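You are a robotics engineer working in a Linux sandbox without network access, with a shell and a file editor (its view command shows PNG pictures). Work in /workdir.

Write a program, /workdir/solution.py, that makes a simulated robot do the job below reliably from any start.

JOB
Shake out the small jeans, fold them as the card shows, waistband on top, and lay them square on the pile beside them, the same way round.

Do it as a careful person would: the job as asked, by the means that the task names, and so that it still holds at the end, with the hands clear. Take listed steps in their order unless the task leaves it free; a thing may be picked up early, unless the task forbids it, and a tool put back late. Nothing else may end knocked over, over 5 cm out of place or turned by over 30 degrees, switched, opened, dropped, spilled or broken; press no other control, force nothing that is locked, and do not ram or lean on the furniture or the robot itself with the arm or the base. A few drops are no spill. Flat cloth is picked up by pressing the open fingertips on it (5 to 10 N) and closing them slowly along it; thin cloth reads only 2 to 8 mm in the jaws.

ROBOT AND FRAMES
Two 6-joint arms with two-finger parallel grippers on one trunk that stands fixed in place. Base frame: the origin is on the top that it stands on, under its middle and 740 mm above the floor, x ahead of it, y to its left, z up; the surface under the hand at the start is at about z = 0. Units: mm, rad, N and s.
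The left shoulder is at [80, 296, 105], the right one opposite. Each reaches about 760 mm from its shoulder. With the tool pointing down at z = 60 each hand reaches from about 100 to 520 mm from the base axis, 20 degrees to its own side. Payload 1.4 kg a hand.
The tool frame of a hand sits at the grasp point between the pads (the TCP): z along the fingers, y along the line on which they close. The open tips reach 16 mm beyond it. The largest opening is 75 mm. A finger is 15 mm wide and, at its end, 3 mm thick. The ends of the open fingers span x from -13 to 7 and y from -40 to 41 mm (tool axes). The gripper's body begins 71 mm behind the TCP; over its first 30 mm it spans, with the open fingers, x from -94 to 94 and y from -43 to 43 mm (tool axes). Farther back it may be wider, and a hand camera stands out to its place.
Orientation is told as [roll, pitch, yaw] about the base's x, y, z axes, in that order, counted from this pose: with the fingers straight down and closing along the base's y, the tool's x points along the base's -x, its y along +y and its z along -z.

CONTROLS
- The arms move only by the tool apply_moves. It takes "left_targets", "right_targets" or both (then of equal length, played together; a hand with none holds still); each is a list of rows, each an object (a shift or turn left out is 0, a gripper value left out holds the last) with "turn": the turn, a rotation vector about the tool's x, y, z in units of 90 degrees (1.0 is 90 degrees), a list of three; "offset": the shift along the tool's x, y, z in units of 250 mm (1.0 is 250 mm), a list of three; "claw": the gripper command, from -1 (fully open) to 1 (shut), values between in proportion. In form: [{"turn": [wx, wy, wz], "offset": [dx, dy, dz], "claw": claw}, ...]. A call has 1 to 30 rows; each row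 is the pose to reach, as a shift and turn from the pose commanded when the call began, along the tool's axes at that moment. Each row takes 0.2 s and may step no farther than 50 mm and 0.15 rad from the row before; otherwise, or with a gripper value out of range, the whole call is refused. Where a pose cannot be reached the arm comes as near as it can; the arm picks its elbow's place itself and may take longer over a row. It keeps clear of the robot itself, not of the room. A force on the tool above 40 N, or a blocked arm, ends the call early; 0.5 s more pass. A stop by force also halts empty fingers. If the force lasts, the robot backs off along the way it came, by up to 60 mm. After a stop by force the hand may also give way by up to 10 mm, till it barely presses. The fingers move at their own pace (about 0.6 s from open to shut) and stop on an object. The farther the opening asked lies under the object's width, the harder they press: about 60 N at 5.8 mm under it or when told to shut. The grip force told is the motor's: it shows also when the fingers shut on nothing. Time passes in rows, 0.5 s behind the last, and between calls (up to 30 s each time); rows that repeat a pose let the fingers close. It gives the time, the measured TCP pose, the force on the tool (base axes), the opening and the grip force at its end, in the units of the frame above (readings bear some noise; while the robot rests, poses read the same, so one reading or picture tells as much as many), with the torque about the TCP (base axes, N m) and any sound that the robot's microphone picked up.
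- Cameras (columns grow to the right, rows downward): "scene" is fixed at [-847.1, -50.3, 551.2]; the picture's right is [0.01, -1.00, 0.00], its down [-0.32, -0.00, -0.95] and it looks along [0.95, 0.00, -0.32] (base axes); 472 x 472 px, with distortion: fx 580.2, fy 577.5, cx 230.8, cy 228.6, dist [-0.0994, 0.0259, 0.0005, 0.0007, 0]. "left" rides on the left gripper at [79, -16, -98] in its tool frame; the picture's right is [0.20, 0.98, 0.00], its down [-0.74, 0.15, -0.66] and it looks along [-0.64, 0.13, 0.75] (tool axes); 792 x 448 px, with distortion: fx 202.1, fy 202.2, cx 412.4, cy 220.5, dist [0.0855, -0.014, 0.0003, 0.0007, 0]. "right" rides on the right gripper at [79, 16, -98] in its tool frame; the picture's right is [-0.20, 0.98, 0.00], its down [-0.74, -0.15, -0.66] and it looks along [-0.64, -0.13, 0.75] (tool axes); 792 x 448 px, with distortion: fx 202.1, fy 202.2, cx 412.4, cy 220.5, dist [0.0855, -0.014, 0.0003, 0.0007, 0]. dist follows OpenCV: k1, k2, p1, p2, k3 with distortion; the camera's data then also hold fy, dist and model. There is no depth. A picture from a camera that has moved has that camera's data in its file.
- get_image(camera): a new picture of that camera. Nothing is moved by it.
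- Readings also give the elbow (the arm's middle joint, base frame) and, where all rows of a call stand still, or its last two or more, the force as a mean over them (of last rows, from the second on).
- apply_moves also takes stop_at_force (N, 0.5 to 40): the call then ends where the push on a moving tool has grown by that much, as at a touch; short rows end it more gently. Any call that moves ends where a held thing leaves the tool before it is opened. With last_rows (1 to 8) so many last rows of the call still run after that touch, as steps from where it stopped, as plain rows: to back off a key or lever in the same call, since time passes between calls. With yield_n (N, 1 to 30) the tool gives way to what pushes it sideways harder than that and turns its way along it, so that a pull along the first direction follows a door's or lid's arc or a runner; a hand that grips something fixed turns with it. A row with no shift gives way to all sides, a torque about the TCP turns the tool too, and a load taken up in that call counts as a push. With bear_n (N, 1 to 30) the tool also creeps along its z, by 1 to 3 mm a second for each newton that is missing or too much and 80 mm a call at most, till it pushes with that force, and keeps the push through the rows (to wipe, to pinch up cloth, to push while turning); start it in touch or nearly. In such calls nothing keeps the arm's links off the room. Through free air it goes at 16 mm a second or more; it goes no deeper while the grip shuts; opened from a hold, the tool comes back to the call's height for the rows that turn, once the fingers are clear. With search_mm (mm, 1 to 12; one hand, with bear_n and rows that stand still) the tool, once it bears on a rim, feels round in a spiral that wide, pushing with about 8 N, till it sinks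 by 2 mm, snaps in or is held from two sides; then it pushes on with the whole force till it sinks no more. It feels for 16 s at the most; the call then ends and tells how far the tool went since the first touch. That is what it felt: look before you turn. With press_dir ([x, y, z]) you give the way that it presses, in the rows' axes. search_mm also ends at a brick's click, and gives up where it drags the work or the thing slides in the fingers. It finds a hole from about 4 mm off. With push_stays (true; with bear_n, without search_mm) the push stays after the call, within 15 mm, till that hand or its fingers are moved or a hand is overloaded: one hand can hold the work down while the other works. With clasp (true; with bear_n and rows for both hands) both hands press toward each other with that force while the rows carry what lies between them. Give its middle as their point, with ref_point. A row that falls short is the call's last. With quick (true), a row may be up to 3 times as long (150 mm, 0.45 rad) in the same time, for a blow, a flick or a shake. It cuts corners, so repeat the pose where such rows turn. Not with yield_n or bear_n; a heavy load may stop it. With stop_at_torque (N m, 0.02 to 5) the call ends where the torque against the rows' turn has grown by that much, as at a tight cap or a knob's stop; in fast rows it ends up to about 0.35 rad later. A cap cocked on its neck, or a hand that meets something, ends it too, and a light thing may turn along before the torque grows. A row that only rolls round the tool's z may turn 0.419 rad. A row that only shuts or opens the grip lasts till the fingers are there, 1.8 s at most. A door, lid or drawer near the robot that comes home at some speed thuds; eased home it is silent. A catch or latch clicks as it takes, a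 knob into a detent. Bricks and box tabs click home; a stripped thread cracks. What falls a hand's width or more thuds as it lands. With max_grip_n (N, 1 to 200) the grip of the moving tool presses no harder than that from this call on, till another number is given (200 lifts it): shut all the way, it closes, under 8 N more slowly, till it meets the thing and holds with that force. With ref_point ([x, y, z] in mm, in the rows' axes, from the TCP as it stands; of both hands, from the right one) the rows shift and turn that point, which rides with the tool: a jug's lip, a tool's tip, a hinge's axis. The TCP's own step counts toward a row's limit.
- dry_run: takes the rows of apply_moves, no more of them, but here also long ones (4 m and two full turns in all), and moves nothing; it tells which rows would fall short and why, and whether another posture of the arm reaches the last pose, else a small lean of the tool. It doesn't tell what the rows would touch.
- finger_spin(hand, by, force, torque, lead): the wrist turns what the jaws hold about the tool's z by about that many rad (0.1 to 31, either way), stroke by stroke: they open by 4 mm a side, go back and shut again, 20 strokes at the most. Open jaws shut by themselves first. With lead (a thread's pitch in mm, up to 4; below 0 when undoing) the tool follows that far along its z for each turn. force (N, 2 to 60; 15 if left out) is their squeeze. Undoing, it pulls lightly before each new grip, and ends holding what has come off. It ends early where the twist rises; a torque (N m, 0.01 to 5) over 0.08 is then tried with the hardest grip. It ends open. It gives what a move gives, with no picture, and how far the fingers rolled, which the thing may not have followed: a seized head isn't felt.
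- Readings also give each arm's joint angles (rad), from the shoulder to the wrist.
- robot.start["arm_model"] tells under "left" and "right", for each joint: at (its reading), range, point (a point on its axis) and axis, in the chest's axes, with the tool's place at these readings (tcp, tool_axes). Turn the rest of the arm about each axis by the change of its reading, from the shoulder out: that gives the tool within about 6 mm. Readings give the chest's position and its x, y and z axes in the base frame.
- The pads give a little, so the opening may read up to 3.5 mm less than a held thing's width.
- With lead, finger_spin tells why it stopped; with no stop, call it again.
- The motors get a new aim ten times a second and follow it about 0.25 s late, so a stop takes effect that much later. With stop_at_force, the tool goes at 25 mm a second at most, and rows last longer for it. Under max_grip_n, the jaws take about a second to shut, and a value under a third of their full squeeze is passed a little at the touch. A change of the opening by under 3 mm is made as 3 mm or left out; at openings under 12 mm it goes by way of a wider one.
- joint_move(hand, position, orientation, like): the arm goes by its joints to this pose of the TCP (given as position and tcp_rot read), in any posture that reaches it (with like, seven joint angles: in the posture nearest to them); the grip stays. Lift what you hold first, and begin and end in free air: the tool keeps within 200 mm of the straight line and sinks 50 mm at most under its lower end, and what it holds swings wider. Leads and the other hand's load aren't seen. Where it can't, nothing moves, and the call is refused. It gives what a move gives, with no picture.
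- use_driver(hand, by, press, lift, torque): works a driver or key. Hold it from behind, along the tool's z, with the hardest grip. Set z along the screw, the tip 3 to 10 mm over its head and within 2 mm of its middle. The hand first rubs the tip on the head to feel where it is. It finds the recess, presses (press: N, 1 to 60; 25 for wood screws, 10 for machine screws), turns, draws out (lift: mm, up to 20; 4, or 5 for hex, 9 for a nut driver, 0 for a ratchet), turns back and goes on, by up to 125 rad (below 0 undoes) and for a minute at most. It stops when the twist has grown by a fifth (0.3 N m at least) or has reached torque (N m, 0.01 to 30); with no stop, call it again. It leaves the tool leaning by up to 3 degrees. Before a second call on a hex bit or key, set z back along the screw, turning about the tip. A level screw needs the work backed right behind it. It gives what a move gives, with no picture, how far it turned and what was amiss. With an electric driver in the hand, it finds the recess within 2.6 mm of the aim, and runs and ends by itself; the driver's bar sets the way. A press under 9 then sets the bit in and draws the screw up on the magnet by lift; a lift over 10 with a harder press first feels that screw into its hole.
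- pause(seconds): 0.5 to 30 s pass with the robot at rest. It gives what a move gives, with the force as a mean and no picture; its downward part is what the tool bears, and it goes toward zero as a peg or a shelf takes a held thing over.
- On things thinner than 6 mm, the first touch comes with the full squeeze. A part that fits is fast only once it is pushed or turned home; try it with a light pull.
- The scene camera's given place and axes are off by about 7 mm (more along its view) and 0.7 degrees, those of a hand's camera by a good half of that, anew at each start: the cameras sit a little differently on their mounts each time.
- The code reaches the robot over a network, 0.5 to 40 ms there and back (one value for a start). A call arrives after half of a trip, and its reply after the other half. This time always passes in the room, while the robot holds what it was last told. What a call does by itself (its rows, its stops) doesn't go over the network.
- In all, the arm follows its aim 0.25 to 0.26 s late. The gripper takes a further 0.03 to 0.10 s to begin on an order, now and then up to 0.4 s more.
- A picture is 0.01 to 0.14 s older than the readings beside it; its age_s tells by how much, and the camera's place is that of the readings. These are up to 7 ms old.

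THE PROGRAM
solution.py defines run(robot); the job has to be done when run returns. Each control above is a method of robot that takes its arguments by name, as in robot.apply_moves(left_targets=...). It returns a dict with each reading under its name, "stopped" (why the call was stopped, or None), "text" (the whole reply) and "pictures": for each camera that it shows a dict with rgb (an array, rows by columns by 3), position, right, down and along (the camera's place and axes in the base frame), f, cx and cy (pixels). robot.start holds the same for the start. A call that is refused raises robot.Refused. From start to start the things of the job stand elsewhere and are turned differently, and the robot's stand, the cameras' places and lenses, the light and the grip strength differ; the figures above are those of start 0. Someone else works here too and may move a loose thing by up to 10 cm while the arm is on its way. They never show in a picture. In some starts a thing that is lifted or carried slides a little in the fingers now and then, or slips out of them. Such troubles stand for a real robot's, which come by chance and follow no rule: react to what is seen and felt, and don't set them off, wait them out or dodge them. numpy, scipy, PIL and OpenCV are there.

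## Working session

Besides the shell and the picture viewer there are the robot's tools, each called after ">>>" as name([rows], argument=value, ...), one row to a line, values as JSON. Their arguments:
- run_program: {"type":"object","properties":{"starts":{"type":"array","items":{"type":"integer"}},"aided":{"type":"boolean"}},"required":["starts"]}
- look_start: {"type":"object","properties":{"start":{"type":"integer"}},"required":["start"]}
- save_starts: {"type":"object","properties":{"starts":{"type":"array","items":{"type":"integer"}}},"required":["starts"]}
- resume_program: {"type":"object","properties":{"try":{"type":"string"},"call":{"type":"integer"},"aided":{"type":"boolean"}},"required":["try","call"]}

Start 0 reads:
t: 0.0
left_position: [297.1, 243.2, 133.4]
left_tcp_rot: [-0.004, 0.016, -0.002]
left_force: [0.5, 0.1, -0.2]
left_wrist_torque: [0.0, -0.02, 0.03]
left_gripper_width: 75.1
left_grip_force: 0.0
left_joint angles: [0.195, 0.068, 0.0, 1.726, 1.363, 1.566, 0.194]
left_elbow: [97.0, 293.1, 368.0]
right_position: [395.5, -296.3, 122.3]
right_tcp_rot: [0.005, 0.029, 0.0]
right_force: [0.2, 0.3, -0.4]
right_wrist_torque: [0.02, 0.0, 0.01]
right_gripper_width: 75.1
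right_grip_force: 0.1
right_joint angles: [0.007, 0.45, 0.0, 1.288, 1.433, 1.566, 0.007]
right_elbow: [195.2, -298.9, 343.0]
chest position: [-0.1, 0.1, 105.0]
chest axes: [[1.0, 0.0, 0.0], [0.0, 1.0, 0.0], [0.0, 0.0, 1.0]]
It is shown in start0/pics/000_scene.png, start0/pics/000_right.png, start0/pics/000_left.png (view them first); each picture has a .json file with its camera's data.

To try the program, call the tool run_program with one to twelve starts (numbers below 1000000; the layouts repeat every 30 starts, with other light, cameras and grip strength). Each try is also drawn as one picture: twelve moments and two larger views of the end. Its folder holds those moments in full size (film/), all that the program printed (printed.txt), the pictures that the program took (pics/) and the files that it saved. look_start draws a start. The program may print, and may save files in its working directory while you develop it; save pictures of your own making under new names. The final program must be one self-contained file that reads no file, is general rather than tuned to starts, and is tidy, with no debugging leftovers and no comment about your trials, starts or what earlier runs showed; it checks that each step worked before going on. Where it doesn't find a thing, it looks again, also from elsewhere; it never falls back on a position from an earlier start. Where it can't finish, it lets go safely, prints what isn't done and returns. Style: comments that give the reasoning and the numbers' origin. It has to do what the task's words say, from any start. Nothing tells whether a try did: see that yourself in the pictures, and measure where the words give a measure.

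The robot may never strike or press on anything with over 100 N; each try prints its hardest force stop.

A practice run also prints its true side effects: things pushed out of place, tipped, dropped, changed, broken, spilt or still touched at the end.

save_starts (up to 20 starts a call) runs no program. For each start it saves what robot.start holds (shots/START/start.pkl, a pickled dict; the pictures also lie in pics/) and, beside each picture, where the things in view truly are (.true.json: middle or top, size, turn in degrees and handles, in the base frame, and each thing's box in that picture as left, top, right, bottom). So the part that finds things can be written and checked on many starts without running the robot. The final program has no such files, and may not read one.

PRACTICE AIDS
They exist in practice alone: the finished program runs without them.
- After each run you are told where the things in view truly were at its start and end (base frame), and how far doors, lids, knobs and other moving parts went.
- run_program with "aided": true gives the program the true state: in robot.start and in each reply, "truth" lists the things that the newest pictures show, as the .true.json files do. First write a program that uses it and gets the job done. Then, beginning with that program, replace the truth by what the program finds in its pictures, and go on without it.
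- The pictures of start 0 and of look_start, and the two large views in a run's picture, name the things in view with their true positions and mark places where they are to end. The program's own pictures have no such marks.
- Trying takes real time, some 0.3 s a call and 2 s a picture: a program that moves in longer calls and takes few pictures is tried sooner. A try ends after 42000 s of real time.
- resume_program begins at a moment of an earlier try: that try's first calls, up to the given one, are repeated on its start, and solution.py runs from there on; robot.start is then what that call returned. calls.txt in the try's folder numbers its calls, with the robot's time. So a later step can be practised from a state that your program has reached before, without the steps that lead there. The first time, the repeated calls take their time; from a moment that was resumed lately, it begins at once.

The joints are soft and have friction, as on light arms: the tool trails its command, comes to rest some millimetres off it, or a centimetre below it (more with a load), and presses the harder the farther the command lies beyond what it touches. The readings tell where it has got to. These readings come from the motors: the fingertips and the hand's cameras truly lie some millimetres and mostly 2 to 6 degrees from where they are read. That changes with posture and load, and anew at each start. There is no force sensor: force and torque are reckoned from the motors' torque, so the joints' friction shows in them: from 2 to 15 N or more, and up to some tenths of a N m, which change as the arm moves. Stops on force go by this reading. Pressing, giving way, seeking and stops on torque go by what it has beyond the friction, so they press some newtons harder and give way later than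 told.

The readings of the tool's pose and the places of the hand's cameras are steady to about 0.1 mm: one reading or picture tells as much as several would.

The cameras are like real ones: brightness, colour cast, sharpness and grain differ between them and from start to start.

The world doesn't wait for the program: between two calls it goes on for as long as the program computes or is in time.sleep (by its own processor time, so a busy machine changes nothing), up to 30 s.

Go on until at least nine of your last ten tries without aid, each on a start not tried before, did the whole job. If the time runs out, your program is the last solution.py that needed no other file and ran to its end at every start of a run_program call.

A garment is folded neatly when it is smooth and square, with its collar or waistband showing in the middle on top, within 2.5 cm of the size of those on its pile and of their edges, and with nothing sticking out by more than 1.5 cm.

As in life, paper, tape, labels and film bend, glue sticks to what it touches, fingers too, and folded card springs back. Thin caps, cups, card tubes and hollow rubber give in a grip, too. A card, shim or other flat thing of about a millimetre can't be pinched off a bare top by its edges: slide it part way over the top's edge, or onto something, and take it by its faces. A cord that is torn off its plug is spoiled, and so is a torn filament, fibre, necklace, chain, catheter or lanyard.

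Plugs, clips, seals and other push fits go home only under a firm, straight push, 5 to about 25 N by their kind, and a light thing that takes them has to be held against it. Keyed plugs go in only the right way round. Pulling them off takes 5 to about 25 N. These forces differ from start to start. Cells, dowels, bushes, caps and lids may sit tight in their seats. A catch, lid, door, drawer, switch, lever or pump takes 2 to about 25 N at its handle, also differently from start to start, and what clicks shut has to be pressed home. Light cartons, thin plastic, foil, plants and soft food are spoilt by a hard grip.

```bash
cd /workdir; ls -laR . | head -50; cat start0/pics/*.json; nproc; free -g; python3 -c "import cv2, scipy, numpy; print(cv2.__version__, scipy.__version__, numpy.__version__)"
```

```text
.:
total 16
drwxr-xr-x  4 agent agent 4096 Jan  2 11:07 .
drwxr-xr-x 22 root  root  4096 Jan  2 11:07 ..
drwxr-xr-x  2 agent agent 4096 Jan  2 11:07 pics
drwxr-xr-x  3 agent agent 4096 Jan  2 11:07 start0

./pics:
total 8
drwxr-xr-x 2 agent agent 4096 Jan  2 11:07 .
drwxr-xr-x 4 agent agent 4096 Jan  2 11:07 ..

./start0:
total 12
drwxr-xr-x 3 agent agent 4096 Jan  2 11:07 .
drwxr-xr-x 4 agent agent 4096 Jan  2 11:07 ..
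drwxr-xr-x 2 agent agent 4096 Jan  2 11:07 pics

./start0/pics:
total 1180
drwxr-xr-x 2 agent agent   4096 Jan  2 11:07 .
drwxr-xr-x 3 agent agent   4096 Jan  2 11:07 ..
-rw-r--r-- 1 agent agent    271 Jan  1  1970 000_left.json
-rw-r--r-- 1 agent agent 437249 Jan  1  1970 000_left.png
-rw-r--r-- 1 agent agent    275 Jan  1  1970 000_right.json
-rw-r--r-- 1 agent agent 420334 Jan  1  1970 000_right.png
-rw-r--r-- 1 agent agent    270 Jan  1  1970 000_scene.json
-rw-r--r-- 1 agent agent 326784 Jan  1  1970 000_scene.png
{"position": [220.1, 227.1, 232.7], "right": [-0.2018, 0.9794, 0.0001], "down": [0.748, 0.1541, 0.6456], "along": [0.6323, 0.1302, -0.7637], "f": 202.1, "cx": 412.4, "cy": 220.5, "fy": 202.2, "dist": [0.0855, -0.014, 0.0003, 0.0007, 0], "model": "radial", "age_s": 0.026}{"position": [319.4, -281.1, 223.0], "right": [0.2021, 0.9794, -0.0007], "down": [0.7569, -0.1557, 0.6348], "along": [0.6216, -0.1287, -0.7726], "f": 202.1, "cx": 412.4, "cy": 220.5, "fy": 202.2, "dist": [0.0855, -0.014, 0.0003, 0.0007, 0], "model": "radial", "age_s": 0.036}{"position": [-847.1, -50.3, 551.2], "right": [0.005, -1.0, 0.0], "down": [-0.3178, -0.0016, -0.9482], "along": [0.9482, 0.0048, -0.3178], "f": 580.2, "cx": 230.8, "cy": 228.6, "fy": 577.5, "dist": [-0.0994, 0.0259, 0.0005, 0.0007, 0], "model": "radial", "age_s": 0.075}2
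               total        used        free      shared  buff/cache   available
Mem:               3           0           3           0           0           3
Swap:              0           0           0
4.12.0 1.16.1 2.3.5
```

View /workdir/start0/pics/000_scene.png

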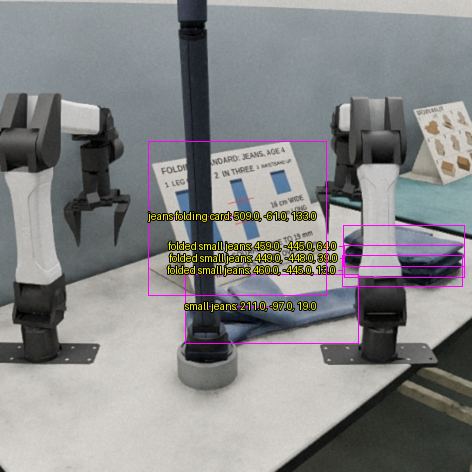

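View /workdir/start0/pics/000_right.png

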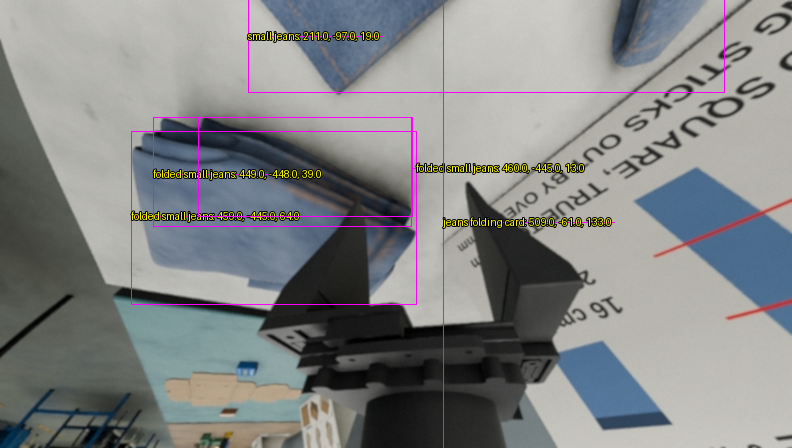

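View /workdir/start0/pics/000_left.png

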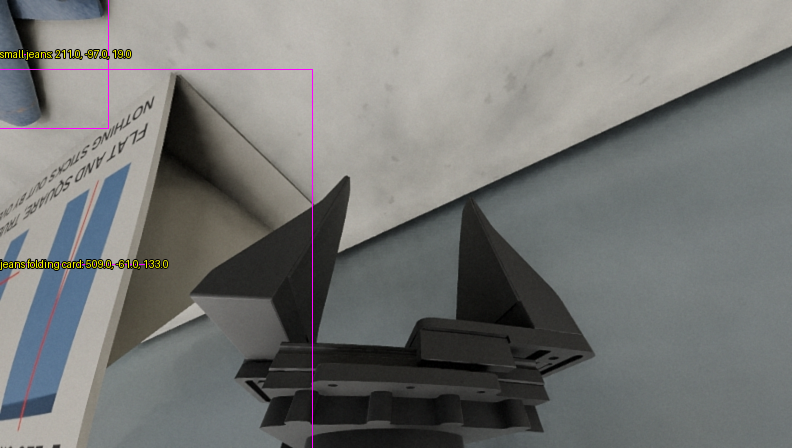

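>>> save_starts(starts=[0,1,2,3,4,5,6,7,8,9,10,11,12,13,14,15,16,17,18,19])

```text
shots/0: start.pkl, pics/000_scene.true.json, pics/000_right.true.json, pics/000_left.true.json
shots/1: start.pkl, pics/000_scene.true.json, pics/000_right.true.json, pics/000_left.true.json
shots/2: start.pkl, pics/000_scene.true.json, pics/000_right.true.json, pics/000_left.true.json
shots/3: start.pkl, pics/000_scene.true.json, pics/000_right.true.json, pics/000_left.true.json
shots/4: start.pkl, pics/000_scene.true.json, pics/000_right.true.json, pics/000_left.true.json
shots/5: start.pkl, pics/000_scene.true.json, pics/000_right.true.json, pics/000_left.true.json
shots/6: start.pkl, pics/000_scene.true.json, pics/000_right.true.json, pics/000_left.true.json
shots/7: start.pkl, pics/000_scene.true.json, pics/000_right.true.json, pics/000_left.true.json
shots/8: start.pkl, pics/000_scene.true.json, pics/000_right.true.json, pics/000_left.true.json
shots/9: start.pkl, pics/000_scene.true.json, pics/000_right.true.json, pics/000_left.true.json
shots/10: start.pkl, pics/000_scene.true.json, pics/000_right.true.json, pics/000_left.true.json
shots/11: start.pkl, pics/000_scene.true.json, pics/000_right.true.json, pics/000_left.true.json
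shots/12: start.pkl, pics/000_scene.true.json, pics/000_right.true.json, pics/000_left.true.json
shots/13: start.pkl, pics/000_scene.true.json, pics/000_right.true.json, pics/000_left.true.json
shots/14: start.pkl, pics/000_scene.true.json, pics/000_right.true.json, pics/000_left.true.json
shots/15: start.pkl, pics/000_scene.true.json, pics/000_right.true.json, pics/000_left.true.json
shots/16: start.pkl, pics/000_scene.true.json, pics/000_right.true.json, pics/000_left.true.json
shots/17: start.pkl, pics/000_scene.true.json, pics/000_right.true.json, pics/000_left.true.json
shots/18: start.pkl, pics/000_scene.true.json, pics/000_right.true.json, pics/000_left.true.json
shots/19: start.pkl, pics/000_scene.true.json, pics/000_right.true.json, pics/000_left.true.json
```

>>> save_starts(starts=[20,21,22,23,24,25,26,27,28,29])

```text
shots/20: start.pkl, pics/000_scene.true.json, pics/000_right.true.json, pics/000_left.true.json
shots/21: start.pkl, pics/000_scene.true.json, pics/000_right.true.json, pics/000_left.true.json
shots/22: start.pkl, pics/000_scene.true.json, pics/000_right.true.json, pics/000_left.true.json
shots/23: start.pkl, pics/000_scene.true.json, pics/000_right.true.json, pics/000_left.true.json
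shots/24: start.pkl, pics/000_scene.true.json, pics/000_right.true.json, pics/000_left.true.json
shots/25: start.pkl, pics/000_scene.true.json, pics/000_right.true.json, pics/000_left.true.json
shots/26: start.pkl, pics/000_scene.true.json, pics/000_right.true.json, pics/000_left.true.json
shots/27: start.pkl, pics/000_scene.true.json, pics/000_right.true.json, pics/000_left.true.json
shots/28: start.pkl, pics/000_scene.true.json, pics/000_right.true.json, pics/000_left.true.json
shots/29: start.pkl, pics/000_scene.true.json, pics/000_right.true.json, pics/000_left.true.json
```

```bash
cd /workdir; ls shots/0 shots/0/pics; cat shots/0/pics/000_scene.true.json; echo; python3 -c "
import pickle,pprint
s=pickle.load(open('shots/0/start.pkl','rb'))
for k,v in s.items():
    if k=='pictures':
        for c,p in v.items(): print(c,{kk:(vv if kk!='rgb' else vv.shape) for kk,vv in p.items()})
    else: print(k); pprint.pprint(v,width=200)
"
```

```text
shots/0:
pics
start.pkl

shots/0/pics:
000_left.json
000_left.png
000_left.true.json
000_right.json
000_right.png
000_right.true.json
000_scene.json
000_scene.png
000_scene.true.json
{"time_s": 0.0, "things": [{"name": "small jeans", "centre": [211.0, -97.0, 19.0], "corners": [[54.0, -6.0, 20.0], [241.0, -387.0, 9.0], [337.0, -345.0, 9.0], [260.0, 21.0, 30.0]], "top_z": 74.0, "own_corners": [[241.0, -387.0, 9.0], [308.0, -116.0, 5.0], [297.0, -121.0, 8.0], [198.0, -57.0, 2.0]], "lies_open": 0.39, "neck": [279.0, -27.0, 3.0], "box": [185, 274, 358, 343]}, {"name": "folded small jeans", "centre": [459.0, -445.0, 64.0], "size": [186.0, 241.0, 26.0], "yaw": -45.0, "tilt": 0, "foot_top_z": [52.0, 77.0], "box": [343, 225, 464, 266]}, {"name": "folded small jeans", "centre": [449.0, -448.0, 39.0], "size": [186.0, 241.0, 26.0], "yaw":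 -44.0, "tilt": 0, "foot_top_z": [24.0, 53.0], "box": [344, 245, 464, 277]}, {"name": "folded small jeans", "centre": [460.0, -445.0, 13.0], "size": [186.0, 241.0, 26.0], "yaw": -46.0, "tilt": 0, "foot_top_z": [-1.0, 27.0], "box": [342, 255, 462, 286]}, {"name": "jeans folding card", "centre": [509.0, -61.0, 133.0], "size": [420.0, 193.0, 265.0], "yaw": -51.0, "tilt": 0, "foot_top_z": [0.0, 265.0], "box": [148, 141, 326, 295]}]}
stopped
None
text
('t: 0.0\n'
 'left_position: [297.1, 243.2, 133.4]\n'
 'left_tcp_rot: [-0.004, 0.016, -0.002]\n'
 'left_force: [0.5, 0.1, -0.2]\n'
 'left_wrist_torque: [0.0, -0.02, 0.03]\n'
 'left_gripper_width: 75.1\n'
 'left_grip_force: 0.0\n'
 'left_joint angles: [0.195, 0.068, 0.0, 1.726, 1.363, 1.566, 0.194]\n'
 'left_elbow: [97.0, 293.1, 368.0]\n'
 'right_position: [395.5, -296.3, 122.3]\n'
 'right_tcp_rot: [0.005, 0.029, 0.0]\n'
 'right_force: [0.2, 0.3, -0.4]\n'
 'right_wrist_torque: [0.02, 0.0, 0.01]\n'
 'right_gripper_width: 75.1\n'
 'right_grip_force: 0.1\n'
 'right_joint angles: [0.007, 0.45, 0.0, 1.288, 1.433, 1.566, 0.007]\n'
 'right_elbow: [195.2, -298.9, 343.0]\n'
 'chest position: [-0.1, 0.1, 105.0]\n'
 'chest axes: [[1.0, 0.0, 0.0], [0.0, 1.0, 0.0], [0.0, 0.0, 1.0]]')
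t
0.0
left_position
[297.1, 243.2, 133.4]
left_tcp_rot
[-0.004, 0.016, -0.002]
left_force
[0.5, 0.1, -0.2]
left_wrist_torque
[0.0, -0.02, 0.03]
left_gripper_width
75.1
left_grip_force
0.0
left_joint angles
[0.195, 0.068, 0.0, 1.726, 1.363, 1.566, 0.194]
left_elbow
[97.0, 293.1, 368.0]
right_position
[395.5, -296.3, 122.3]
right_tcp_rot
[0.005, 0.029, 0.0]
right_force
[0.2, 0.3, -0.4]
right_wrist_torque
[0.02, 0.0, 0.01]
right_gripper_width
75.1
right_grip_force
0.1
right_joint angles
[0.007, 0.45, 0.0, 1.288, 1.433, 1.566, 0.007]
right_elbow
[195.2, -298.9, 343.0]
chest position
[-0.1, 0.1, 105.0]
chest axes
[[1.0, 0.0, 0.0], [0.0, 1.0, 0.0], [0.0, 0.0, 1.0]]
scene {'position': array([-847.1,  -50.3,  551.2]), 'right': array([ 0.005, -1.   ,  0.   ]), 'down': array([-0.3178, -0.0016, -0.9482]), 'along': array([ 0.9482,  0.0048, -0.3178]), 'f': 580.2, 'cx': 230.8, 'cy': 228.6, 'fy': 577.5, 'dist': array([-0.0994,  0.0259,  0.0005,  0.0007,  0.    ]), 'model': 'radial', 'age_s': 0.075, 'rgb': (472, 472, 3)}
right {'position': array([ 319.4, -281.1,  223. ]), 'right': array([ 2.021e-01,  9.794e-01, -7.000e-04]), 'down': array([ 0.7569, -0.1557,  0.6348]), 'along': array([ 0.6216, -0.1287, -0.7726]), 'f': 202.1, 'cx': 412.4, 'cy': 220.5, 'fy': 202.2, 'dist': array([ 0.0855, -0.014 ,  0.0003,  0.0007,  0.    ]), 'model': 'radial', 'age_s': 0.036, 'rgb': (448, 792, 3)}
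left {'position': array([220.1, 227.1, 232.7]), 'right': array([-2.018e-01,  9.794e-01,  1.000e-04]), 'down': array([0.748 , 0.1541, 0.6456]), 'along': array([ 0.6323,  0.1302, -0.7637]), 'f': 202.1, 'cx': 412.4, 'cy': 220.5, 'fy': 202.2, 'dist': array([ 0.0855, -0.014 ,  0.0003,  0.0007,  0.    ]), 'model': 'radial', 'age_s': 0.026, 'rgb': (448, 792, 3)}
arm_model
{'left': {'at': [0.196, 0.06737, 0.0, 1.72561, 1.3624, 1.56521, 0.19443],
          'axis': [[0.0, 0.0, -1.0], [0.1947, 0.9809, 0.0], [0.0, 0.0, 0.0], [0.1947, 0.9809, 0.0], [0.1947, 0.9809, 0.0], [0.9808, -0.1947, -0.014], [0.0148, 0.0028, 0.9999]],
          'point': [[60.0, 300.0, -40.9], [79.6, 296.1, 0.0], [79.6, 296.1, 0.0], [97.1, 292.6, 263.4], [344.4, 243.5, 267.9], [382.2, 236.0, 193.4], [342.9, 243.6, 158.6]],
          'range': [[-2.58309, 3.01942], [-1.53589, 2.05949], [0.0, 0.0], [0.03491, 3.05433], [-1.53589, 1.53589], [0.03491, 3.10669], [-2.05949, 2.05949]],
          'slides': [False, False, False, False, False, False, False],
          'tcp': [297.0, 243.3, 28.3],
          'tool_axes': [[-0.9999, 0.0016, 0.0148], [0.0016, 1.0, -0.0028], [-0.0148, -0.0028, -0.9999]]},
 'right': {'at': [0.00716, 0.45012, 0.0, 1.28788, 1.43239, 1.56486, 0.00663],
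           'axis': [[0.0, 0.0, 1.0], [-0.0071, 1.0, 0.0], [0.0, 0.0, 0.0], [-0.0071, 1.0, 0.0], [-0.0071, 1.0, 0.0], [-0.9996, -0.0071, 0.0289], [-0.0289, 0.0057, -0.9996]],
           'point': [[60.0, -300.0, -40.9], [80.0, -299.8, 0.0], [80.0, -299.8, 0.0], [194.9, -299.0, 237.7], [446.4, -297.2, 256.1], [483.8, -297.0, 181.0], [443.3, -297.1, 146.9]],
           'range': [[-2.58309, 3.01942], [-1.53589, 2.05949], [0.0, 0.0], [0.03491, 3.05433], [-1.53589, 1.53589], [0.03491, 3.10669], [-2.05949, 2.05949]],
           'slides': [False, False, False, False, False, False, False],
           'tcp': [395.5, -296.3, 17.2],
           'tool_axes': [[-0.9996, -0.0005, 0.0289], [-0.0003, 1.0, 0.0057], [-0.0289, 0.0057, -0.9996]]}}
```

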